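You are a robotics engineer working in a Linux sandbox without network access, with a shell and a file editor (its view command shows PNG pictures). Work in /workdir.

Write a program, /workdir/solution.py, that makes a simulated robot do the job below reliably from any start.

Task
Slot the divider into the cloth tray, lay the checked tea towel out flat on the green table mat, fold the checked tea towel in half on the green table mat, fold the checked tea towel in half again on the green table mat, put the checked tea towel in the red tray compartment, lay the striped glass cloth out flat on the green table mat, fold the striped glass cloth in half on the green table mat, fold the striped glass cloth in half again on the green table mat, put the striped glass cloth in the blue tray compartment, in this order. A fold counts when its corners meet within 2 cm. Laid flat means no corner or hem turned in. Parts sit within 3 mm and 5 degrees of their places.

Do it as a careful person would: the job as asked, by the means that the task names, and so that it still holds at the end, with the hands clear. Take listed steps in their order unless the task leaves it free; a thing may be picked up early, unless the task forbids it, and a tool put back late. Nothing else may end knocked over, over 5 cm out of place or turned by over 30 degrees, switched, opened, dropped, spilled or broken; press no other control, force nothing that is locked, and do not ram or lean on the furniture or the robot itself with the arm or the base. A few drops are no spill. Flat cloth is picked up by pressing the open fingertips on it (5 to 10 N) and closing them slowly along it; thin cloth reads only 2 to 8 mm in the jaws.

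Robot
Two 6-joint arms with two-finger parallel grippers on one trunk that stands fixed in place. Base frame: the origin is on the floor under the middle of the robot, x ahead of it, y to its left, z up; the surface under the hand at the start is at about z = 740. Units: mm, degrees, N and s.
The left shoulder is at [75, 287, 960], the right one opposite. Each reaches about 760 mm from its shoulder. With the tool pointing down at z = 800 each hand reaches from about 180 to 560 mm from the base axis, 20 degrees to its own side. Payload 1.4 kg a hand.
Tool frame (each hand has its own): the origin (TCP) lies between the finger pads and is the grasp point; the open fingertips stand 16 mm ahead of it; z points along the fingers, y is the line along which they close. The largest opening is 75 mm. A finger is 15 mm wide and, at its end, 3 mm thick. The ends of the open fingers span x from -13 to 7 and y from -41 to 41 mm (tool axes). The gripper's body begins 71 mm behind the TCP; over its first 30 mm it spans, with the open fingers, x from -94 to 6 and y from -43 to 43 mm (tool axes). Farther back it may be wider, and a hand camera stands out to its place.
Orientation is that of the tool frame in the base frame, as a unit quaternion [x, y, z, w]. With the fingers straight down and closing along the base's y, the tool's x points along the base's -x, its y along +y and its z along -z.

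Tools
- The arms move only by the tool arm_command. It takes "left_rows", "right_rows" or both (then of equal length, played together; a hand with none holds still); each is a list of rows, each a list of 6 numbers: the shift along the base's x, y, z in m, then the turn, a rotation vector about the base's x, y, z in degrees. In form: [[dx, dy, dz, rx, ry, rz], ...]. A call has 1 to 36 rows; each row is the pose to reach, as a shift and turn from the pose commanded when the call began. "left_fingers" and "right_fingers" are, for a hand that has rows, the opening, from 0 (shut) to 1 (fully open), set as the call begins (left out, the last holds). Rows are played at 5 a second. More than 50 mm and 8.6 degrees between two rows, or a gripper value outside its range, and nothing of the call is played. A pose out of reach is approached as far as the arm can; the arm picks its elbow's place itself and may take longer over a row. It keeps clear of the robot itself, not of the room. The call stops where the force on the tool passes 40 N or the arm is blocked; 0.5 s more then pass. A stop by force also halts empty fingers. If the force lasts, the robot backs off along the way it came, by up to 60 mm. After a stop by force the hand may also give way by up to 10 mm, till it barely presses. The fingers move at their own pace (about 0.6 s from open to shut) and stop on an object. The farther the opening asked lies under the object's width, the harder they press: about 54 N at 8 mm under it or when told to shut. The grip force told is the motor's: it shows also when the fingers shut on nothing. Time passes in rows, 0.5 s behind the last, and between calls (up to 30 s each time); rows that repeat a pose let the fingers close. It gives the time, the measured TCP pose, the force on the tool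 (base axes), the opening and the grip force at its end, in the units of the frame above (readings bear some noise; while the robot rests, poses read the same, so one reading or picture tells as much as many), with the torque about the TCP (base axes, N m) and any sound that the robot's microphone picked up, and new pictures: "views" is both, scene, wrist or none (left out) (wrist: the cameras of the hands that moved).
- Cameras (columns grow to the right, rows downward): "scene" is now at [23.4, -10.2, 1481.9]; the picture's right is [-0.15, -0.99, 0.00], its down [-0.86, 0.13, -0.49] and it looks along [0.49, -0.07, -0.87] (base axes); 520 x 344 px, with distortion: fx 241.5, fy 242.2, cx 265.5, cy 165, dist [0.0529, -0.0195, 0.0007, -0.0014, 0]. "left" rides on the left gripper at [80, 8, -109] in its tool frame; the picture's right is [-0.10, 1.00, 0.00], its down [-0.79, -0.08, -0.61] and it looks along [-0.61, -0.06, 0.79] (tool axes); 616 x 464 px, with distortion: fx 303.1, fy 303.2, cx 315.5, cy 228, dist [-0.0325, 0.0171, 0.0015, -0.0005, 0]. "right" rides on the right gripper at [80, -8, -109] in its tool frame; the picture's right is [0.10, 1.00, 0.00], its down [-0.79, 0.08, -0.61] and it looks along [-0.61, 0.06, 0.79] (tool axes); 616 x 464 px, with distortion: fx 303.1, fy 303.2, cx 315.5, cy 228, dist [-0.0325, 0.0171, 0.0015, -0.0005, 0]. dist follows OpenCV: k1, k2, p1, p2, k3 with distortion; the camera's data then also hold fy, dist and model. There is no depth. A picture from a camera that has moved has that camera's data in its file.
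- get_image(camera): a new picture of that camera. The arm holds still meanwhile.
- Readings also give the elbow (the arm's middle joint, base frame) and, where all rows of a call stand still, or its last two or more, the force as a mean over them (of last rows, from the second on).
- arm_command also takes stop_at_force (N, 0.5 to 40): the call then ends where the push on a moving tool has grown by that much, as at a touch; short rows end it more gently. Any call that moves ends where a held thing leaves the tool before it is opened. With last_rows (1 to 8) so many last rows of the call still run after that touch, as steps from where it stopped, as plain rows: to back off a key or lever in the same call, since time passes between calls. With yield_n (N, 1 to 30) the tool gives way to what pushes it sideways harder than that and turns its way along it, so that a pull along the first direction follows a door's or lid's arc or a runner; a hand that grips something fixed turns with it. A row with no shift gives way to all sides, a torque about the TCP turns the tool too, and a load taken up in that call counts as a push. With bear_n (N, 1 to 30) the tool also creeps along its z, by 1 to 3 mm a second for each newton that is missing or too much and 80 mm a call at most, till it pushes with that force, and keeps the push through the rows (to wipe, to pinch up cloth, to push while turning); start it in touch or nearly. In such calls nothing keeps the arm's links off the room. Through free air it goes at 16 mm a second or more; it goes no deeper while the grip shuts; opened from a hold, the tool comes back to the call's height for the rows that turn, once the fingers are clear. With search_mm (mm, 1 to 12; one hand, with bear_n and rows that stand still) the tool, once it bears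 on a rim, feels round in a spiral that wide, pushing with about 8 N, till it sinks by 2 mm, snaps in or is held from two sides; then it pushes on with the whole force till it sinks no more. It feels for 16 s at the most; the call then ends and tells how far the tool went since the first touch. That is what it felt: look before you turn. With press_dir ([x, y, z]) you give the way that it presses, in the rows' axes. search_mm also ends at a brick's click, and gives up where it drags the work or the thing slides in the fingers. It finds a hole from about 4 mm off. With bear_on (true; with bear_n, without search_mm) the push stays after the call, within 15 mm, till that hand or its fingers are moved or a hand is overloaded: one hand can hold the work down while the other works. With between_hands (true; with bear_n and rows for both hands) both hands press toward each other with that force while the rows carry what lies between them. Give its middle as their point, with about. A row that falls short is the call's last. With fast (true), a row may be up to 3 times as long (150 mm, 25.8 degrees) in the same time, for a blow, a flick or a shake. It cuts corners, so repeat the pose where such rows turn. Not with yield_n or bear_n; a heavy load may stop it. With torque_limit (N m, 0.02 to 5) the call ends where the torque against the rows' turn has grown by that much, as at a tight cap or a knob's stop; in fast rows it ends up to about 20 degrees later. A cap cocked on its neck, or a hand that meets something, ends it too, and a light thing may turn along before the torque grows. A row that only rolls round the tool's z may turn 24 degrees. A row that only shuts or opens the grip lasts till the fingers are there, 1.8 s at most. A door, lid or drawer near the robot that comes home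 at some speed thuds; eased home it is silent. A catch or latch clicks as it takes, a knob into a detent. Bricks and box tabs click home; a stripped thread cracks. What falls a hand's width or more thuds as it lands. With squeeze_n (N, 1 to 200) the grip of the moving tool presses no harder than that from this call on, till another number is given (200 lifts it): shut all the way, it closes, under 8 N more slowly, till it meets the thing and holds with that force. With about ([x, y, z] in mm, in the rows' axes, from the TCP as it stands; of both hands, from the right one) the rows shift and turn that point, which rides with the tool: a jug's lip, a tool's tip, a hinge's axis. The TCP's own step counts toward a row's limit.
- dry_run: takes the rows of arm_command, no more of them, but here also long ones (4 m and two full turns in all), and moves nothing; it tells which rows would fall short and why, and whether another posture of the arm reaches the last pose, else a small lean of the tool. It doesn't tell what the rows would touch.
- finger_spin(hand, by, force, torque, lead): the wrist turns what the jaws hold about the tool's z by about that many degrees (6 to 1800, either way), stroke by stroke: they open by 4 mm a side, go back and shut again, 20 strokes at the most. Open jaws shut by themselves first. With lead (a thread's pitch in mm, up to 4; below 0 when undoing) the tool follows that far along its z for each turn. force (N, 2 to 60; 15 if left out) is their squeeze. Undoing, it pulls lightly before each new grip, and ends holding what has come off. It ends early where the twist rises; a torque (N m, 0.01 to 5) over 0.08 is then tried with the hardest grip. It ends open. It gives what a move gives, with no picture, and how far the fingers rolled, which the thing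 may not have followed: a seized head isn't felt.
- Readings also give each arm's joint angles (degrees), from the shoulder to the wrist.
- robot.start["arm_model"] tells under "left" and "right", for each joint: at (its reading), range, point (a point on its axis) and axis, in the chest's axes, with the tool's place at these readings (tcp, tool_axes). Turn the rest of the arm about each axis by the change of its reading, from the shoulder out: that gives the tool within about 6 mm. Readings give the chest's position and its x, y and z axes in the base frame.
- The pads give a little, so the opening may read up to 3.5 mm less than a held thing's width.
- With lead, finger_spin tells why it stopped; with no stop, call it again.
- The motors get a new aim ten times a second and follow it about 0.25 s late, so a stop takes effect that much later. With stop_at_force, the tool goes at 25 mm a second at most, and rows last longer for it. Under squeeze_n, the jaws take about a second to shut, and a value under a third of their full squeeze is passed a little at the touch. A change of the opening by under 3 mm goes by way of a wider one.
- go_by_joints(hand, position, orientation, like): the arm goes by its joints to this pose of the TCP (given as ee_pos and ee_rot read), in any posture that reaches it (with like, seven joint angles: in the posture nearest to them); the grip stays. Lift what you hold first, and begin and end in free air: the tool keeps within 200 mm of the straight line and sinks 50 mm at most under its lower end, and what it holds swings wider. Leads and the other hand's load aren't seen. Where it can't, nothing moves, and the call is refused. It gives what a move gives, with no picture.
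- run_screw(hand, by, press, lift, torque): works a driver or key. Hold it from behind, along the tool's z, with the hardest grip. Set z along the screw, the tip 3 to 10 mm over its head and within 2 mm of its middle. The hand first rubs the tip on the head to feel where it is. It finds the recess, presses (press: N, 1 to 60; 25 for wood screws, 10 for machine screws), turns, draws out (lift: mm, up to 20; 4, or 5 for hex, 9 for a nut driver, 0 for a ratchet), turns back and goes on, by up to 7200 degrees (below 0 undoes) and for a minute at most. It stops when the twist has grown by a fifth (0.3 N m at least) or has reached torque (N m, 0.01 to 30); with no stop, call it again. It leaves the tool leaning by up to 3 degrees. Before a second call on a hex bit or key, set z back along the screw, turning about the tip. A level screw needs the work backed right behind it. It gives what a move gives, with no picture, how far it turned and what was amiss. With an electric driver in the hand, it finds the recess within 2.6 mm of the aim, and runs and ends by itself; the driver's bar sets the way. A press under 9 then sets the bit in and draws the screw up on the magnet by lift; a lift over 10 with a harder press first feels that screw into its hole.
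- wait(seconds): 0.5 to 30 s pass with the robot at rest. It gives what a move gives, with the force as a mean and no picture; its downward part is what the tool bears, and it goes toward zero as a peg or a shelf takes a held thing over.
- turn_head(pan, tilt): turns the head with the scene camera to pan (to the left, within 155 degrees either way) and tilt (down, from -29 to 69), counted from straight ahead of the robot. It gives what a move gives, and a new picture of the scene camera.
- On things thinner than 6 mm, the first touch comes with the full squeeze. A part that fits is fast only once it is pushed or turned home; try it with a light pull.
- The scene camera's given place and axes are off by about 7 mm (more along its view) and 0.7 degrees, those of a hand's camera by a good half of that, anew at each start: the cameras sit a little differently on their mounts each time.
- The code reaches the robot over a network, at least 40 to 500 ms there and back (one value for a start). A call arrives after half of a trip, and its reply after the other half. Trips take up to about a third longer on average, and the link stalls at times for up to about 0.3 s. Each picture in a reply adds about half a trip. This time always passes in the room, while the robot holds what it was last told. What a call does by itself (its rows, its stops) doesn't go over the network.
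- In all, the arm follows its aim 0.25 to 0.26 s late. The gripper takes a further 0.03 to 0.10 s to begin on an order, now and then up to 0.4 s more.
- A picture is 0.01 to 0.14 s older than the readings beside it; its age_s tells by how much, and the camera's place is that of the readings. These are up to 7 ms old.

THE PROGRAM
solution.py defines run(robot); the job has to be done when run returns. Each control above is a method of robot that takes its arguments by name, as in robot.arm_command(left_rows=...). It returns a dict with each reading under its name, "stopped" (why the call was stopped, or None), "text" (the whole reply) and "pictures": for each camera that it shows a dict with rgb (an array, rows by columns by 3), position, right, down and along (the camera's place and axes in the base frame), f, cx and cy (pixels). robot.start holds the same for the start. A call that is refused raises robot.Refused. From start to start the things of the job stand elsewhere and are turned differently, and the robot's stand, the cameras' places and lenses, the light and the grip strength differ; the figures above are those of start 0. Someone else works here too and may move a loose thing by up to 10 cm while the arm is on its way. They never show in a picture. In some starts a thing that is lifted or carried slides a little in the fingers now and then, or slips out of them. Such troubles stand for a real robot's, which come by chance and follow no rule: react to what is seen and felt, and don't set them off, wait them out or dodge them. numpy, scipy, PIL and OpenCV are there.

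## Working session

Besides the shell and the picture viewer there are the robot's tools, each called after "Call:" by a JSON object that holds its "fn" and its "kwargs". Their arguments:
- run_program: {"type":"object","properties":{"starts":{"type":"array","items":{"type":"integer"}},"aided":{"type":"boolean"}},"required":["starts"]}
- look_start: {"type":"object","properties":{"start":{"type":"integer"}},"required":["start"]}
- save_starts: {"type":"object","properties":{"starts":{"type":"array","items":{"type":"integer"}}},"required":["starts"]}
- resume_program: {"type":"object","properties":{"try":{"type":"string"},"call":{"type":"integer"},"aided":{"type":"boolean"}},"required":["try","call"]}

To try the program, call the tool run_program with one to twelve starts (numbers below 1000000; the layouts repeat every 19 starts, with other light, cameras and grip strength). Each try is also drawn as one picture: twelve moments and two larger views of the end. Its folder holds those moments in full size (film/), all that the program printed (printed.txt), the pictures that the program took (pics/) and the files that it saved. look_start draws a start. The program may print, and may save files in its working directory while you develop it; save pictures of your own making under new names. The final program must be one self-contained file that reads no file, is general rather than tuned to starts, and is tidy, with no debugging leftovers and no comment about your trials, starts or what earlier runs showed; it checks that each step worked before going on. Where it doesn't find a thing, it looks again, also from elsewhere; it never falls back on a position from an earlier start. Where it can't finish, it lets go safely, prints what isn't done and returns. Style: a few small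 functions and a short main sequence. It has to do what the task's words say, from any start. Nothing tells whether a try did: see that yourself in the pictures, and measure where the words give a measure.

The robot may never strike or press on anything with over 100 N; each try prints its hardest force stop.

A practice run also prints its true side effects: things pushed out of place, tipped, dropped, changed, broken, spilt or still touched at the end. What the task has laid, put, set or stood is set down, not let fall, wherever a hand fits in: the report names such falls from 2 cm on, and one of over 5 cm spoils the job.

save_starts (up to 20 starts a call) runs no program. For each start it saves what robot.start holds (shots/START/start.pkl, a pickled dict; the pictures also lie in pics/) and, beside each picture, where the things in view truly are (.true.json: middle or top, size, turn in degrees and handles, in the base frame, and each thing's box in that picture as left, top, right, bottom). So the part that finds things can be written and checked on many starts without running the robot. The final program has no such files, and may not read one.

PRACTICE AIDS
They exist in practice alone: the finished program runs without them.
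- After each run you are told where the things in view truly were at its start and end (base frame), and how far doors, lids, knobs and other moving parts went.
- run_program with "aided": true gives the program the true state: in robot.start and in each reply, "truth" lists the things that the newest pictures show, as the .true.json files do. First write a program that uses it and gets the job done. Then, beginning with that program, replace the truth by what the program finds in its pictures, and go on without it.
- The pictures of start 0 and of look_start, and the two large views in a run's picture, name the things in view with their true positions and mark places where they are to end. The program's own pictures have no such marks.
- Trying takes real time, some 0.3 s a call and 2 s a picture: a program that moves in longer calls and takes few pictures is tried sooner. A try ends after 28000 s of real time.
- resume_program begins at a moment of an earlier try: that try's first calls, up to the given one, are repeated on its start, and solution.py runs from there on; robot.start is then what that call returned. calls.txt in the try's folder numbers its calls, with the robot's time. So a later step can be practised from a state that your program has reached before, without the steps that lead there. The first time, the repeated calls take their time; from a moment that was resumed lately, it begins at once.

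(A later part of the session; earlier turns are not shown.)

Call:
{"fn": "run_program", "kwargs": {"starts": [249,252,253,254,255,256,258,260,261,262,263,265]}}

```text
start 249: the program ran to its end; ended at 962 s after 478 calls; force stops 0; side effects: none; picture: runs/087_start249/film.png
truly, at the start (base frame, mm): cloth tray middle [505.0, -430.0, 760.0], turned -90.0 degrees; tray divider middle [456.0, -264.0, 766.0], turned 2.0 degrees; checked tea towel middle [607.0, 301.0, 754.0]; green table mat top [575.0, -30.0, 741.0], turned -90.0 degrees; red tray compartment top [603.0, -430.0, 746.0], turned -90.0 degrees; striped glass cloth middle [398.0, 305.0, 750.0]; blue tray compartment top [407.0, -430.0, 746.0], turned -90.0 degrees; lemon curd jar middle [385.0, -660.0, 766.0], turned -90.0 degrees; plum jam jar middle [375.0, -755.0, 766.0], turned -90.0 degrees; shortbread box middle [505.0, -660.0, 756.0], turned 3.0 degrees
truly, at the end (base frame, mm): cloth tray middle [508.0, -442.0, 760.0], turned -87.0 degrees; tray divider middle [507.0, -441.0, 772.0], turned -88.0 degrees; checked tea towel middle [604.0, -430.0, 753.0]; green table mat top [575.0, -30.0, 741.0], turned -90.0 degrees; striped glass cloth middle [454.0, -10.0, 745.0]
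truly, parts that move: brown carton left top flap turns from 90 (shut) to 0 (open) degrees: 0 at the start, 0 to 0 on the way, 0 at the end; brown carton left wall turns from 90 (shut) to 0 (open) degrees: 2 at the start, 2 to 2 on the way, 2 at the end
fold_at_edge: out of reach
fold_at_edge: out of reach
fold_at_edge: a corner has slipped
draw_in: the fingers catch only some of the layers

start 252: the program ran to its end; ended at 961 s after 517 calls; force stops 0; side effects: checked towel is still touched; picture: runs/087_start252/film.png
truly, at the start (base frame, mm): cloth tray middle [537.0, -426.0, 760.0], turned -89.0 degrees; tray divider middle [466.0, -266.0, 766.0], turned -1.0 degrees; checked tea towel middle [607.0, 301.0, 754.0]; green table mat top [575.0, -30.0, 741.0], turned -90.0 degrees; red tray compartment top [635.0, -424.0, 746.0], turned -89.0 degrees; striped glass cloth middle [398.0, 305.0, 750.0]; blue tray compartment top [439.0, -429.0, 746.0], turned -89.0 degrees; lemon curd jar middle [385.0, -660.0, 766.0], turned -90.0 degrees; plum jam jar middle [375.0, -755.0, 766.0], turned -90.0 degrees; shortbread box middle [505.0, -660.0, 756.0], turned 3.0 degrees; fudge box middle [490.0, -750.0, 755.0], turned -4.0 degrees
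truly, at the end (base frame, mm): cloth tray middle [537.0, -426.0, 760.0], turned -89.0 degrees; tray divider middle [537.0, -425.0, 772.0], turned -89.0 degrees; checked tea towel middle [513.0, -26.0, 745.0]; green table mat top [575.0, -30.0, 741.0], turned -90.0 degrees; striped glass cloth middle [400.0, 302.0, 750.0]
hang: out of reach
hang: out of reach
turn_round: out of reach
hang: stopped in row 16 (left hand): the arm was blocked (arm near the other arm); the commanded pose is now the measured one
smooth: out of reach
hang: a spot on the cloth is out of reach
smooth: out of reach
hang: out of reach
smooth: out of reach
hang: out of reach
hang: the fingers catch too little cloth

start 253: the program ran to its end; ended at 647 s after 399 calls; force stops 0; side effects: none; picture: runs/087_start253/film.png
truly, at the start (base frame, mm): cloth tray middle [505.0, -422.0, 760.0], turned -91.0 degrees; tray divider middle [475.0, -267.0, 766.0], turned 0.0 degrees; checked tea towel middle [607.0, 301.0, 754.0]; green table mat top [575.0, -30.0, 741.0], turned -90.0 degrees; red tray compartment top [603.0, -424.0, 746.0], turned -91.0 degrees; striped glass cloth middle [398.0, 305.0, 750.0]; blue tray compartment top [407.0, -419.0, 746.0], turned -91.0 degrees
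truly, at the end (base frame, mm): cloth tray middle [505.0, -422.0, 760.0], turned -91.0 degrees; tray divider middle [505.0, -421.0, 772.0], turned -92.0 degrees; checked tea towel middle [614.0, -423.0, 751.0]; green table mat top [575.0, -30.0, 741.0], turned -90.0 degrees; red tray compartment top [603.0, -424.0, 746.0], turned -91.0 degrees; striped glass cloth middle [413.0, -420.0, 751.0]; blue tray compartment top [407.0, -419.0, 746.0], turned -91.0 degrees; lemon curd jar middle [385.0, -660.0, 766.0], turned -90.0 degrees; plum jam jar middle [375.0, -755.0, 766.0], turned -90.0 degrees; shortbread box middle [505.0, -660.0, 756.0], turned 3.0 degrees; fudge box middle [490.0, -750.0, 755.0], turned -4.0 degrees
truly, parts that move: brown carton left top flap turns from 90 (shut) to 0 (open) degrees: 0 at the start, 0 to 0 on the way, 0 at the end; brown carton left wall turns from 90 (shut) to 0 (open) degrees: 2 at the start, 2 to 2 on the way, 2 at the end; brown carton front top flap turns from 90 (shut) to 0 (open) degrees: 0 at the start, 0 to 0 on the way, 0 at the end

start 254: the program ran to its end; ended at 938 s after 522 calls; force stops 0; side effects: none; picture: runs/087_start254/film.png
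truly, at the start (base frame, mm): cloth tray middle [523.0, -424.0, 760.0], turned -89.0 degrees; tray divider middle [465.0, -271.0, 766.0], turned 2.0 degrees; checked tea towel middle [607.0, 301.0, 754.0]; green table mat top [575.0, -30.0, 741.0], turned -90.0 degrees; red tray compartment top [621.0, -423.0, 746.0], turned -89.0 degrees; striped glass cloth middle [397.0, 305.0, 750.0]; blue tray compartment top [425.0, -425.0, 746.0], turned -89.0 degrees; lemon curd jar middle [385.0, -660.0, 766.0], turned -90.0 degrees; plum jam jar middle [375.0, -755.0, 766.0], turned -90.0 degrees; shortbread box middle [505.0, -660.0, 756.0], turned 3.0 degrees
truly, at the end (base frame, mm): cloth tray middle [523.0, -424.0, 760.0], turned -89.0 degrees; tray divider middle [523.0, -424.0, 772.0], turned -90.0 degrees; checked tea towel middle [616.0, -420.0, 752.0]; green table mat top [575.0, -30.0, 741.0], turned -90.0 degrees; red tray compartment top [621.0, -423.0, 746.0], turned -89.0 degrees; striped glass cloth middle [418.0, -422.0, 752.0]; blue tray compartment top [425.0, -425.0, 746.0], turned -89.0 degrees; lemon curd jar middle [385.0, -660.0, 766.0], turned -90.0 degrees; plum jam jar middle [375.0, -755.0, 766.0], turned -90.0 degrees; shortbread box middle [505.0, -660.0, 756.0], turned 3.0 degrees; fudge box middle [490.0, -750.0, 755.0], turned -4.0 degrees
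truly, parts that move: brown carton left top flap turns from 90 (shut) to 0 (open) degrees: 0 at the start, 0 to 0 on the way, 0 at the end; brown carton left wall turns from 90 (shut) to 0 (open) degrees: 2 at the start, 2 to 2 on the way, 2 at the end; brown carton left bottom flap turns from 90 (shut) to 0 (open) degrees: 0 at the start, 0 to 0 on the way, 0 at the end
insert_divider: the divider does not go down
fold_at_edge: a corner has slipped

start 255: the program ran to its end; ended at 645 s after 433 calls; force stops 0; side effects: none; picture: runs/087_start255/film.png
truly, at the start (base frame, mm): cloth tray middle [573.0, -420.0, 760.0], turned -90.0 degrees; tray divider middle [467.0, -271.0, 766.0], turned 0.0 degrees; checked tea towel middle [607.0, 301.0, 754.0]; green table mat top [575.0, -30.0, 741.0], turned -90.0 degrees; red tray compartment top [671.0, -420.0, 746.0], turned -90.0 degrees; striped glass cloth middle [397.0, 305.0, 750.0]; blue tray compartment top [475.0, -421.0, 746.0], turned -90.0 degrees; lemon curd jar middle [385.0, -660.0, 766.0], turned -90.0 degrees; plum jam jar middle [375.0, -755.0, 766.0], turned -90.0 degrees; shortbread box middle [505.0, -660.0, 756.0], turned 3.0 degrees; fudge box middle [490.0, -750.0, 755.0], turned -4.0 degrees
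truly, at the end (base frame, mm): cloth tray middle [573.0, -420.0, 760.0], turned -90.0 degrees; tray divider middle [574.0, -420.0, 772.0], turned -90.0 degrees; checked tea towel middle [675.0, -421.0, 751.0]; green table mat top [575.0, -30.0, 741.0], turned -90.0 degrees; red tray compartment top [671.0, -420.0, 746.0], turned -90.0 degrees; striped glass cloth middle [473.0, -420.0, 752.0]; blue tray compartment top [475.0, -421.0, 746.0], turned -90.0 degrees; lemon curd jar middle [385.0, -660.0, 766.0], turned -90.0 degrees; plum jam jar middle [375.0, -755.0, 766.0], turned -90.0 degrees; shortbread box middle [505.0, -660.0, 756.0], turned 3.0 degrees; fudge box middle [490.0, -750.0, 755.0], turned -4.0 degrees
truly, parts that move: brown carton left top flap turns from 90 (shut) to 0 (open) degrees: 0 at the start, 0 to 0 on the way, 0 at the end; brown carton front top flap turns from 90 (shut) to 0 (open) degrees: 0 at the start, 0 to 0 on the way, 0 at the end; brown carton left wall turns from 90 (shut) to 0 (open) degrees: 2 at the start, 2 to 2 on the way, 2 at the end
insert_divider: stopped in row 2 (right hand): the held thing left the tool; the commanded pose is now the measured one
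insert_divider: stopped in row 1 (right hand): the held thing left the tool; the commanded pose is now the measured one

start 256: the program ran to its end; ended at 961 s after 614 calls; force stops 0; side effects: none; picture: runs/087_start256/film.png
truly, at the start (base frame, mm): cloth tray middle [559.0, -422.0, 760.0], turned -90.0 degrees; tray divider middle [475.0, -267.0, 766.0], turned 0.0 degrees; checked tea towel middle [607.0, 301.0, 754.0]; green table mat top [575.0, -30.0, 741.0], turned -90.0 degrees; red tray compartment top [657.0, -421.0, 746.0], turned -90.0 degrees; striped glass cloth middle [398.0, 305.0, 750.0]; blue tray compartment top [461.0, -422.0, 746.0], turned -90.0 degrees; lemon curd jar middle [385.0, -660.0, 766.0], turned -90.0 degrees; plum jam jar middle [375.0, -755.0, 766.0], turned -90.0 degrees; shortbread box middle [505.0, -660.0, 756.0], turned 3.0 degrees; fudge box middle [490.0, -750.0, 755.0], turned -4.0 degrees
truly, at the end (base frame, mm): cloth tray middle [559.0, -422.0, 760.0], turned -90.0 degrees; tray divider middle [559.0, -421.0, 772.0], turned -90.0 degrees; checked tea towel middle [656.0, -418.0, 754.0]; green table mat top [575.0, -30.0, 741.0], turned -90.0 degrees; red tray compartment top [657.0, -421.0, 746.0], turned -90.0 degrees; striped glass cloth middle [525.0, -28.0, 744.0]; blue tray compartment top [461.0, -422.0, 746.0], turned -90.0 degrees; lemon curd jar middle [385.0, -660.0, 766.0], turned -90.0 degrees; shortbread box middle [505.0, -660.0, 756.0], turned 3.0 degrees
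truly, parts that move: brown carton left top flap turns from 90 (shut) to 0 (open) degrees: 0 at the start, 0 to 0 on the way, 0 at the end; brown carton left wall turns from 90 (shut) to 0 (open) degrees: 2 at the start, 2 to 2 on the way, 2 at the end
turn_round: out of reach
fold_at_edge: a corner has slipped
fold_at_edge: a corner has slipped
fold_at_edge: the hem will not lie along the table's edge
fold_at_edge: the hem will not lie along the table's edge
hang: stopped in row 21 (left hand): the arm was blocked (arm near the other arm); the commanded pose is now the measured one
hang: stopped in row 10 (left hand): the arm was blocked (arm near the other arm); the commanded pose is now the measured one
smooth: out of reach

start 258: the program ran to its end; ended at 962 s after 441 calls; force stops 0; side effects: none; picture: runs/087_start258/film.png
truly, at the start (base frame, mm): cloth tray middle [507.0, -418.0, 760.0], turned -91.0 degrees; tray divider middle [485.0, -262.0, 766.0], turned 2.0 degrees; checked tea towel middle [607.0, 301.0, 754.0]; green table mat top [575.0, -30.0, 741.0], turned -90.0 degrees; red tray compartment top [605.0, -419.0, 746.0], turned -91.0 degrees; striped glass cloth middle [398.0, 305.0, 750.0]; blue tray compartment top [409.0, -417.0, 746.0], turned -91.0 degrees; lemon curd jar middle [385.0, -660.0, 766.0], turned -90.0 degrees; plum jam jar middle [375.0, -755.0, 766.0], turned -90.0 degrees; shortbread box middle [505.0, -660.0, 756.0], turned 3.0 degrees; fudge box middle [490.0, -750.0, 755.0], turned -4.0 degrees
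truly, at the end (base frame, mm): cloth tray middle [507.0, -418.0, 760.0], turned -91.0 degrees; tray divider middle [508.0, -418.0, 772.0], turned -90.0 degrees; checked tea towel middle [603.0, -427.0, 752.0]; green table mat top [575.0, -30.0, 741.0], turned -90.0 degrees; red tray compartment top [605.0, -419.0, 746.0], turned -91.0 degrees; striped glass cloth middle [485.0, -34.0, 743.0]; blue tray compartment top [409.0, -417.0, 746.0], turned -91.0 degrees; lemon curd jar middle [385.0, -660.0, 766.0], turned -90.0 degrees; shortbread box middle [505.0, -660.0, 756.0], turned 3.0 degrees; plum jam jar middle [375.0, -755.0, 766.0], turned -90.0 degrees
truly, parts that move: brown carton left top flap turns from 90 (shut) to 0 (open) degrees: 0 at the start, 0 to 0 on the way, 0 at the end; brown carton left wall turns from 90 (shut) to 0 (open) degrees: 2 at the start, 2 to 2 on the way, 2 at the end

start 260: the program ran to its end; ended at 650 s after 418 calls; force stops 0; side effects: none; picture: runs/087_start260/film.png
truly, at the start (base frame, mm): cloth tray middle [534.0, -419.0, 760.0], turned -91.0 degrees; tray divider middle [475.0, -267.0, 766.0], turned 0.0 degrees; checked tea towel middle [607.0, 301.0, 754.0]; green table mat top [575.0, -30.0, 741.0], turned -90.0 degrees; red tray compartment top [632.0, -420.0, 746.0], turned -91.0 degrees; striped glass cloth middle [398.0, 305.0, 750.0]; blue tray compartment top [436.0, -418.0, 746.0], turned -91.0 degrees; lemon curd jar middle [385.0, -660.0, 766.0], turned -90.0 degrees; plum jam jar middle [375.0, -755.0, 766.0], turned -90.0 degrees; shortbread box middle [505.0, -660.0, 756.0], turned 3.0 degrees; fudge box middle [490.0, -750.0, 755.0], turned -4.0 degrees
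truly, at the end (base frame, mm): cloth tray middle [534.0, -419.0, 760.0], turned -91.0 degrees; tray divider middle [534.0, -419.0, 772.0], turned -91.0 degrees; checked tea towel middle [631.0, -415.0, 751.0]; green table mat top [575.0, -30.0, 741.0], turned -90.0 degrees; red tray compartment top [632.0, -420.0, 746.0], turned -91.0 degrees; striped glass cloth middle [434.0, -420.0, 752.0]; blue tray compartment top [436.0, -418.0, 746.0], turned -91.0 degrees; lemon curd jar middle [385.0, -660.0, 766.0], turned -90.0 degrees; plum jam jar middle [375.0, -755.0, 766.0], turned -90.0 degrees; shortbread box middle [505.0, -660.0, 756.0], turned 3.0 degrees; fudge box middle [490.0, -750.0, 755.0], turned -4.0 degrees
truly, parts that move: brown carton left top flap turns from 90 (shut) to 0 (open) degrees: 0 at the start, 0 to 0 on the way, 0 at the end; brown carton left wall turns from 90 (shut) to 0 (open) degrees: 2 at the start, 2 to 2 on the way, 2 at the end
insert_divider: the divider's end rests on the rim

start 261: the program ran to its end; ended at 729 s after 463 calls; force stops 0; side effects: none; picture: runs/087_start261/film.png
truly, at the start (base frame, mm): cloth tray middle [529.0, -422.0, 760.0], turned -92.0 degrees; tray divider middle [475.0, -267.0, 766.0], turned 0.0 degrees; checked tea towel middle [607.0, 301.0, 754.0]; green table mat top [575.0, -30.0, 741.0], turned -90.0 degrees; red tray compartment top [627.0, -425.0, 746.0], turned -92.0 degrees; striped glass cloth middle [398.0, 305.0, 750.0]; blue tray compartment top [431.0, -419.0, 746.0], turned -92.0 degrees
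truly, at the end (base frame, mm): cloth tray middle [529.0, -422.0, 760.0], turned -92.0 degrees; tray divider middle [529.0, -421.0, 772.0], turned -92.0 degrees; checked tea towel middle [621.0, -424.0, 752.0]; green table mat top [575.0, -30.0, 741.0], turned -90.0 degrees; red tray compartment top [627.0, -425.0, 746.0], turned -92.0 degrees; striped glass cloth middle [424.0, -420.0, 752.0]; blue tray compartment top [431.0, -419.0, 746.0], turned -92.0 degrees; lemon curd jar middle [385.0, -660.0, 766.0], turned -90.0 degrees; plum jam jar middle [375.0, -755.0, 766.0], turned -90.0 degrees; shortbread box middle [505.0, -660.0, 756.0], turned 3.0 degrees; fudge box middle [490.0, -750.0, 755.0], turned -4.0 degrees
truly, parts that move: brown carton left top flap turns from 90 (shut) to 0 (open) degrees: 0 at the start, 0 to 0 on the way, 0 at the end; brown carton left wall turns from 90 (shut) to 0 (open) degrees: 2 at the start, 2 to 2 on the way, 2 at the end; brown carton front top flap turns from 90 (shut) to 0 (open) degrees: 0 at the start, 0 to 0 on the way, 0 at the end

start 262: the program ran to its end; ended at 914 s after 482 calls; force stops 0; side effects: none; picture: runs/087_start262/film.png
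truly, at the start (base frame, mm): cloth tray middle [518.0, -425.0, 760.0], turned -89.0 degrees; tray divider middle [455.0, -270.0, 766.0], turned 1.0 degrees; checked tea towel middle [607.0, 301.0, 754.0]; green table mat top [575.0, -30.0, 741.0], turned -90.0 degrees; red tray compartment top [616.0, -423.0, 746.0], turned -89.0 degrees; striped glass cloth middle [398.0, 305.0, 750.0]; blue tray compartment top [420.0, -427.0, 746.0], turned -89.0 degrees; lemon curd jar middle [385.0, -660.0, 766.0], turned -90.0 degrees; plum jam jar middle [375.0, -755.0, 766.0], turned -90.0 degrees; shortbread box middle [505.0, -660.0, 756.0], turned 3.0 degrees; fudge box middle [490.0, -750.0, 755.0], turned -4.0 degrees
truly, at the end (base frame, mm): cloth tray middle [518.0, -425.0, 760.0], turned -89.0 degrees; tray divider middle [518.0, -425.0, 772.0], turned -89.0 degrees; checked tea towel middle [619.0, -423.0, 751.0]; green table mat top [575.0, -30.0, 741.0], turned -90.0 degrees; red tray compartment top [616.0, -423.0, 746.0], turned -89.0 degrees; striped glass cloth middle [419.0, -425.0, 752.0]; blue tray compartment top [420.0, -427.0, 746.0], turned -89.0 degrees; lemon curd jar middle [385.0, -660.0, 766.0], turned -90.0 degrees; plum jam jar middle [375.0, -755.0, 766.0], turned -90.0 degrees; shortbread box middle [505.0, -660.0, 756.0], turned 3.0 degrees; fudge box middle [490.0, -750.0, 755.0], turned -4.0 degrees
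truly, parts that move: brown carton left top flap turns from 90 (shut) to 0 (open) degrees: 0 at the start, 0 to 0 on the way, 0 at the end; brown carton left wall turns from 90 (shut) to 0 (open) degrees: 2 at the start, 2 to 2 on the way, 2 at the end
fold_at_edge: a corner has slipped

start 263: the program ran to its end; ended at 686 s after 394 calls; force stops 0; side effects: none; picture: runs/087_start263/film.png
truly, at the start (base frame, mm): cloth tray middle [505.0, -430.0, 760.0], turned -90.0 degrees; tray divider middle [450.0, -275.0, 766.0], turned 1.0 degrees; checked tea towel middle [607.0, 301.0, 754.0]; green table mat top [575.0, -30.0, 741.0], turned -90.0 degrees; red tray compartment top [603.0, -430.0, 746.0], turned -90.0 degrees; striped glass cloth middle [398.0, 305.0, 750.0]; blue tray compartment top [407.0, -430.0, 746.0], turned -90.0 degrees
truly, at the end (base frame, mm): cloth tray middle [505.0, -430.0, 760.0], turned -90.0 degrees; tray divider middle [504.0, -429.0, 772.0], turned -90.0 degrees; checked tea towel middle [605.0, -423.0, 752.0]; green table mat top [575.0, -30.0, 741.0], turned -90.0 degrees; red tray compartment top [603.0, -430.0, 746.0], turned -90.0 degrees; striped glass cloth middle [406.0, -433.0, 751.0]; blue tray compartment top [407.0, -430.0, 746.0], turned -90.0 degrees; lemon curd jar middle [385.0, -660.0, 766.0], turned -90.0 degrees; plum jam jar middle [375.0, -755.0, 766.0], turned -90.0 degrees; shortbread box middle [505.0, -660.0, 756.0], turned 3.0 degrees; fudge box middle [490.0, -750.0, 755.0], turned -4.0 degrees
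truly, parts that move: brown carton left top flap turns from 90 (shut) to 0 (open) degrees: 0 at the start, 0 to 0 on the way, 0 at the end; brown carton left wall turns from 90 (shut) to 0 (open) degrees: 2 at the start, 2 to 2 on the way, 2 at the end

start 265: the program ran to its end; ended at 687 s after 428 calls; force stops 0; side effects: none; picture: runs/087_start265/film.png
truly, at the start (base frame, mm): cloth tray middle [505.0, -430.0, 760.0], turned -90.0 degrees; tray divider middle [538.0, -266.0, 766.0], turned -1.0 degrees; checked tea towel middle [607.0, 301.0, 754.0]; green table mat top [575.0, -30.0, 741.0], turned -90.0 degrees; red tray compartment top [603.0, -430.0, 746.0], turned -90.0 degrees; striped glass cloth middle [398.0, 305.0, 750.0]; blue tray compartment top [407.0, -430.0, 746.0], turned -90.0 degrees; lemon curd jar middle [385.0, -660.0, 766.0], turned -90.0 degrees; plum jam jar middle [375.0, -755.0, 766.0], turned -90.0 degrees; shortbread box middle [505.0, -660.0, 756.0], turned 3.0 degrees; fudge box middle [490.0, -750.0, 755.0], turned -4.0 degrees
truly, at the end (base frame, mm): cloth tray middle [505.0, -430.0, 760.0], turned -90.0 degrees; tray divider middle [505.0, -429.0, 772.0], turned -90.0 degrees; checked tea towel middle [612.0, -427.0, 752.0]; green table mat top [575.0, -30.0, 741.0], turned -90.0 degrees; red tray compartment top [603.0, -430.0, 746.0], turned -90.0 degrees; striped glass cloth middle [410.0, -432.0, 752.0]; blue tray compartment top [407.0, -430.0, 746.0], turned -90.0 degrees; lemon curd jar middle [385.0, -660.0, 766.0], turned -90.0 degrees; plum jam jar middle [375.0, -755.0, 766.0], turned -90.0 degrees; shortbread box middle [505.0, -660.0, 756.0], turned 3.0 degrees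; fudge box middle [490.0, -750.0, 755.0], turned -4.0 degrees
truly, parts that move: brown carton left top flap turns from 90 (shut) to 0 (open) degrees: 0 at the start, 0 to 0 on the way, 0 at the end; brown carton left wall turns from 90 (shut) to 0 (open) degrees: 2 at the start, 2 to 2 on the way, 2 at the end; brown carton front top flap turns from 90 (shut) to 0 (open) degrees: 0 at the start, 0 to 0 on the way, 0 at the end
```

```bash
cd /workdir; cat > dev/sum.sh <<'E'
#!/bin/bash
for d in /workdir/runs/$1_*; do echo "== ${d##*t} flat $(grep -c 'flat? red' $d/log.txt)/$(grep -c 'flat? blue' $d/log.txt) spread $(grep -c 'FOLD spread' $d/log.txt) juts $(grep -c JUTS $d/log.txt) $(tail -1 $d/log.txt | cut -d']' -f1)"
grep -hE "FOLD half|SCOOP|JUT |FOLD quarter|CORNER|SECOND|BEHIND" $d/log.txt | sed -E 's/^\[[0-9]+ [0-9]+s\] //; s/  */ /g; s/\[ /[/g; s/ \]/]/g; s/JUT ([0-9-]+).*/J\1/; s/FOLD (\w+) area \S+ \[[^]]*\] out \[[^]]*\] (\[[^]]*\]) \[[^]]*\]/\1 \2/; s/CORNER (None|\[[^]]*\]).*/C\1/; s/SECOND /S/; s/BEHIND /B/; /SCOOP|^B/!s/\.[0-9]*//g; s/SCOOP //' | tr '\n' ' ' | sed -E 's/(quarter [^J]*)J/\1\nJ/g' | cut -c1-420; echo; grep -hE "MISHAP|CRASH|TROUBLE|Error" $d/log.txt | cut -c1-130 | head -6; done
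E
chmod +x dev/sum.sh; dev/sum.sh 087; python3 dev/sheet.py 087 hcl:0:1 hcr:0:1 corner:0:1 pcorner:0:1 hcl:1:1 hcr:1:1 corner:1:1 pcorner:1:1
```

```text
== 249 flat 13/3 spread 5 juts 11 
J22 J26 J22 J26 J22 J27 [1.8, 0.1] J22 J27 [1.8, 2.2] C[-15 -34] C[-11 35] S[2 10] S[-1 -47] half [291 192 308 193] -1 J26 J24 [2.4, 2.4] B0.0 C[-16 -4] C[-29 11] S[0 6] S[6 3] quarter [192 146 201 145] -0 
J26 J25 [1.8, 1.5] C[-8 -8] C[-14 1] S[4 0] S[1 0] half [289 132 294 144] -1 

[134 267s] MISHAP fold_at_edge out of reach
[146 290s] MISHAP fold_at_edge out of reach
[166 328s] MISHAP fold_at_edge a corner has slipped
[395 799s] MISHAP draw_in the fingers catch only some of the layers
[479 962s] CRASH le "<string>", line 21, in g
    if s._d.t>getattr(s._d,'cap',1e9): raise TimeoutError('cap')
== 252 flat 42/0 spread 0 juts 5 
J22 J26 [1.8, 2.1] C[-18 -37] C[-25 48] S[2 10] SNone half [288 201 308 191] -1 J24 J28 [2.5, 2.2] B0.0 C[-8 -11] C[-7 12] S[2 5] S[-2 -14] quarter [181 168 205 157] -3 

[220 337s] MISHAP hang out of reach
[233 361s] MISHAP hang out of reach
[249 389s] MISHAP turn_round out of reach
[262 415s] MISHAP hang stopped in row 16 (left hand): the arm was blocked (arm near the other arm); the commanded pose is now the 
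[268 425s] MISHAP smooth out of reach
[310 513s] MISHAP hang a spot on the cloth is out of reach
== 253 flat 4/3 spread 1 juts 11 [399 647s
J23 J26 [1.6, 1.6] C[-28 -31] C[-24 48] S[-1 30] S[1 -40] half [296 190 303 200] 0 J22 J26 [2.6, 2.5] B0.0 C[-25 1] C[-7 14] S[-0 3] S[3 -6] quarter [209 149 210 144] 4 
J27 J26 [1.5, 2.0] C[-4 -5] C[-11 2] S[1 -0] S[2 1] half [279 142 280 140] -0 J25 J31 [2.8, 3.0] B0.0 C[-35 3] C[-28 4] S[0 0] S[7 3] quarter [156 132 132 136] -1 

== 254 flat 4/11 spread 0 juts 16 [522 938s
J22 J22 [1.9, 2.3] C[-23 -42] C[-21 49] S[1 30] S[0 -52] half [299 183 302 187] 1 J28 J27 [3.3, 1.7] B0.0 C[-19 -10] C[-43 9] S[-2 14] S[4 0] quarter [186 156 209 154] -4 
J25 J21 [1.8, 2.1] C[-3 -12] C[-18 -1] S[1 1] S[2 -0] half [293 134 287 138] -1 J24 J30 [2.7, 0.0] J29 J30 [2.0, 2.9] B0.0 C[-25 -14] C[-31 12] S[-6 11] S[0 -11] quarter [146 134 147 120] -6 

[74 110s] MISHAP insert_divider the divider does not go down
[433 788s] MISHAP fold_at_edge a corner has slipped
== 255 flat 4/3 spread 1 juts 12 [433 645s
J22 J23 [2.0, 1.6] C[-23 -33] C[-15 37] S[-1 27] S[2 -34] half [303 195 300 206] 2 J21 J26 [1.9, 2.1] B0.0 C[-27 -10] C[-11 14] S[2 -1] S[-5 -14] quarter [192 163 204 148] -1 
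J27 J24 [1.8, 1.7] C[1 -10] C[-13 0] S[2 3] S[-1 -1] half [279 138 278 140] -1 J25 J31 [2.8, 3.1] B0.0 C[-31 1] C[-11 6] S[-0 -0] S[-0 -2] quarter [147 143 136 134] -2 

[67 76s] MISHAP insert_divider stopped in row 2 (right hand): the held thing left the tool; the commanded pose is now the measured
[84 94s] MISHAP insert_divider stopped in row 1 (right hand): the held thing left the tool; the commanded pose is now the measured
== 256 flat 4/9 spread 1 juts 39 
J22 J24 [2.0, 2.5] C[-35 -48] C[-23 43] S[0 32] S[2 -52] half [299 192 303 193] 1 J21 J30 [2.1, 2.4] B0.0 C[-11 -7] C[1 16] S[2 2] S[1 -10] quarter [190 164 204 158] -1 
J25 J22 [2.1, 2.1] C[-11 -13] C[-19 -6] S[2 -0] S[2 0] half [276 136 278 142] 0 J23 J30 [1.8, 3.2] B0.12 J27 J33 [2.8, 3.1] B0.23 

[332 517s] MISHAP turn_round out of reach
[391 605s] MISHAP fold_at_edge a corner has slipped
[452 697s] MISHAP fold_at_edge a corner has slipped
[511 792s] MISHAP fold_at_edge the hem will not lie along the table's edge
[570 883s] MISHAP fold_at_edge the hem will not lie along the table's edge
[576 893s] MISHAP hang stopped in row 21 (left hand): the arm was blocked (arm near the other arm); the commanded pose is now the 
== 258 flat 5/21 spread 0 juts 7 
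J22 J23 [2.2, 2.5] C[-38 -47] C[-16 33] SNone S[0 -16] half [300 175 300 207] 3 J22 J31 [2.0, 2.4] B0.0 C[-26 -7] C[3 16] S[1 6] S[-7 -15] quarter [197 152 203 156] 2 

[442 962s] CRASH                         ~~~~~~~~~~^^^^^^^^^^^^^^^^^^^^
    if s._d.t>getattr(s._d,'cap',1e9): raise TimeoutError('cap')
TimeoutError: cap
== 260 flat 5/3 spread 1 juts 11 [418 650s
J22 J24 [2.0, 2.4] C[-27 -42] CNone S[0 14] S[-13 -17] half [300 186 302 195] 0 J22 J28 [2.6, 2.4] B0.0 C[-15 -11] C[-3 17] SNone S[7 -8] quarter [211 151 198 153] 0 
J24 J24 [1.8, 1.6] C[3 -15] C[-8 3] S[6 12] S[0 -1] half [274 137 282 155] -4 J22 J30 [2.6, 2.4] B0.0 C[-23 -6] C[-5 14] S[-1 7] S[-4 -13] quarter [145 132 141 130] -1 

[70 86s] MISHAP insert_divider the divider's end rests on the rim
== 261 flat 8/8 spread 1 juts 10 [463 728s
J23 J21 [2.1, 2.0] C[-16 -35] C[-9 40] S[0 31] S[5 -42] half [297 177 303 198] 2 J23 J26 [1.8, 2.4] B0.0 C[-20 -7] C[-22 4] S[-0 1] S[3 -6] quarter [202 155 190 147] -0 
J23 J24 [1.6, 2.6] C[-15 -15] C[-20 -3] S[2 -0] S[1 -0] half [277 130 272 140] -1 J23 J24 [3.0, 2.2] B0.0 C[-24 6] C[-19 18] S[2 -0] S[4 -1] quarter [131 132 151 143] 1 

== 262 flat 4/3 spread 1 juts 21 [482 914s
J23 J24 [1.9, 2.4] C[-28 -38] C[-29 45] S[-1 37] S[3 -36] half [301 185 302 192] 2 J26 J34 [3.3, 2.9] B0.0 C[-24 -2] C[4 16] S[-0 0] S[6 0] quarter [204 152 198 156] 4 
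J26 J25 [1.6, 1.6] C[-8 -11] C[-16 -4] S[2 -1] S[2 1] half [278 131 286 138] -0 J26 J29 [1.9, 3.4] B0.19 J30 J30 [3.8, 2.6] B0.0 C[-23 -4] C[-23 5] S[18 -14] S[6 1] quarter [157 117 156 127] -4 

[394 750s] MISHAP fold_at_edge a corner has slipped
== 263 flat 4/3 spread 1 juts 10 [394 686s
J24 J26 [1.8, 2.6] C[-21 -38] C[-23 37] S[0 10] S[6 -50] half [294 186 308 192] 0 J27 J29 [2.2, 2.5] B0.0 C[-13 -21] C[-8 11] S[1 13] S[3 -0] quarter [193 158 194 157] 3 
J25 J24 [2.0, 1.7] C[-2 -19] C[-8 6] S[5 14] S[3 2] half [281 144 292 151] -1 J23 J28 [2.3, 2.6] B0.0 C[-26 -4] C[1 7] S[0 -0] S[3 -5] quarter [163 139 145 130] 6 

== 265 flat 5/3 spread 0 juts 14 [428 687s
J26 J25 [1.7, 1.9] C[-25 -50] C[-21 38] S[-5 46] S[10 -28] half [301 178 309 194] 4 J22 J29 [2.6, 2.2] B0.0 C[-15 -11] C[-19 16] SNone S[10 -9] quarter [193 163 209 147] -1 
J26 J24 [1.6, 1.9] C[-4 -9] C[-16 -2] S[0 1] S[2 1] half [275 142 287 124] -2 J31 J27 [2.7, 2.5] B0.0 C[-9 0] C[-4 10] S[0 3] S[5 2] quarter [144 140 144 139] -3 
```

View /workdir/v.png

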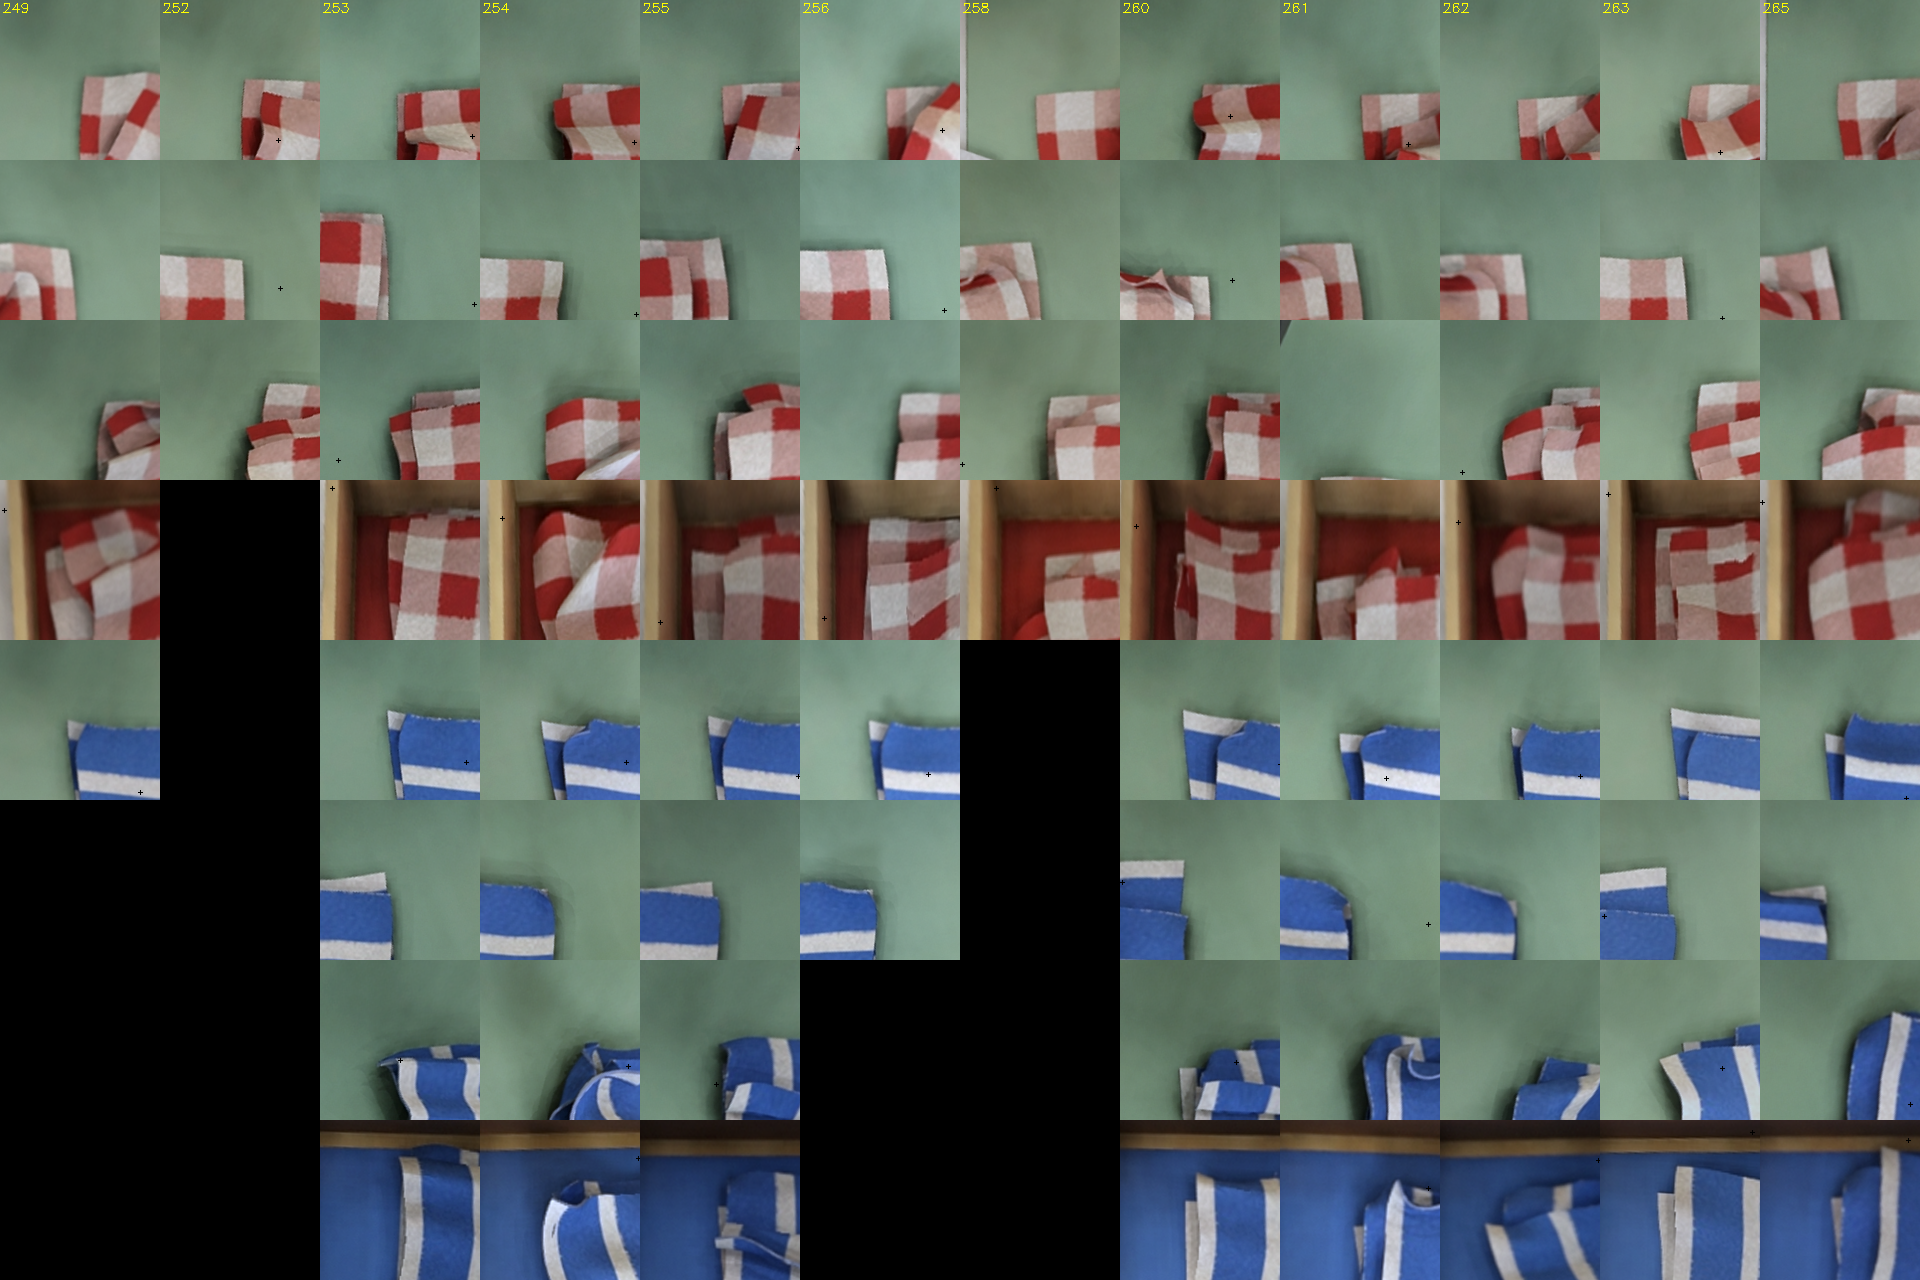

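```bash
cd /workdir; nproc; for s in 253 255 258 252 249; do grep -h MARK runs/087_start$s/log.txt | sed -E 's/^\[[0-9]+ //; s/\] MARK//; s/call //' | tr '\n' ';'; echo; done; python3 dev/sheet.py 087 target:0:0.8 target:1:0.8 target:2:0.8 target:3:0.8 target:4:0.8 target:5:0.8 target:6:0.8 target:7:0.8  target:8:0.8 target:9:0.8 target:12:0.8 target:13:0.8; cp v.png v1.png; python3 - <<'E'
import cv2,glob,re,numpy as np
rows=[]
for s in (253,260,263):
    d=f'/workdir/runs/087_start{s}'; cs=[int(l[1:].split()[0]) for l in open(d+'/log.txt') if 'CORNER' in l]
    rows.append(np.hstack([cv2.resize(cv2.imread([f for f in glob.glob(d+f'/x_{c:03d}_*.png') if 'target' not in f][0]),None,fx=.4,fy=.4,interpolation=cv2.INTER_AREA) for c in cs[:8]]))
cv2.imwrite('/workdir/v.png',np.vstack(rows))
E
```

```text
2
70s cal 56 real 92;162s flatred 105 real 281;183s turnedred 114 real 323;261s halfred 162 real 510;280s hturnedred 171 real 566;338s quarterred 211 real 725;426s flatblue 258 real 908;485s halfblue 298 real 1018;504s hturnedblue 307 real 1064;598s quarterblue 368 real 1302;
65s cal 56 real 85;190s flatred 139 real 343;210s turnedred 148 real 387;282s halfred 196 real 580;300s hturnedred 205 real 628;353s quarterred 245 real 803;440s flatblue 292 real 999;496s halfblue 332 real 1128;513s hturnedblue 341 real 1175;610s quarterblue 409 real 1472;
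96s cal 56 real 109;232s flatred 114 real 353;257s turnedred 123 real 399;337s halfred 163 real 594;359s hturnedred 172 real 647;479s quarterred 233 real 928;
66s cal 56 real 82;165s flatred 112 real 281;186s turnedred 121 real 322;245s halfred 161 real 472;264s hturnedred 170 real 525;330s quarterred 217 real 699;
90s cal 56 real 105;199s flatred 105 real 307;224s turnedred 114 real 358;563s flatred 270 real 943;656s halfred 320 real 1156;679s hturnedred 329 real 1232;751s quarterred 371 real 1506;889s flatblue 437 real 2000;
```

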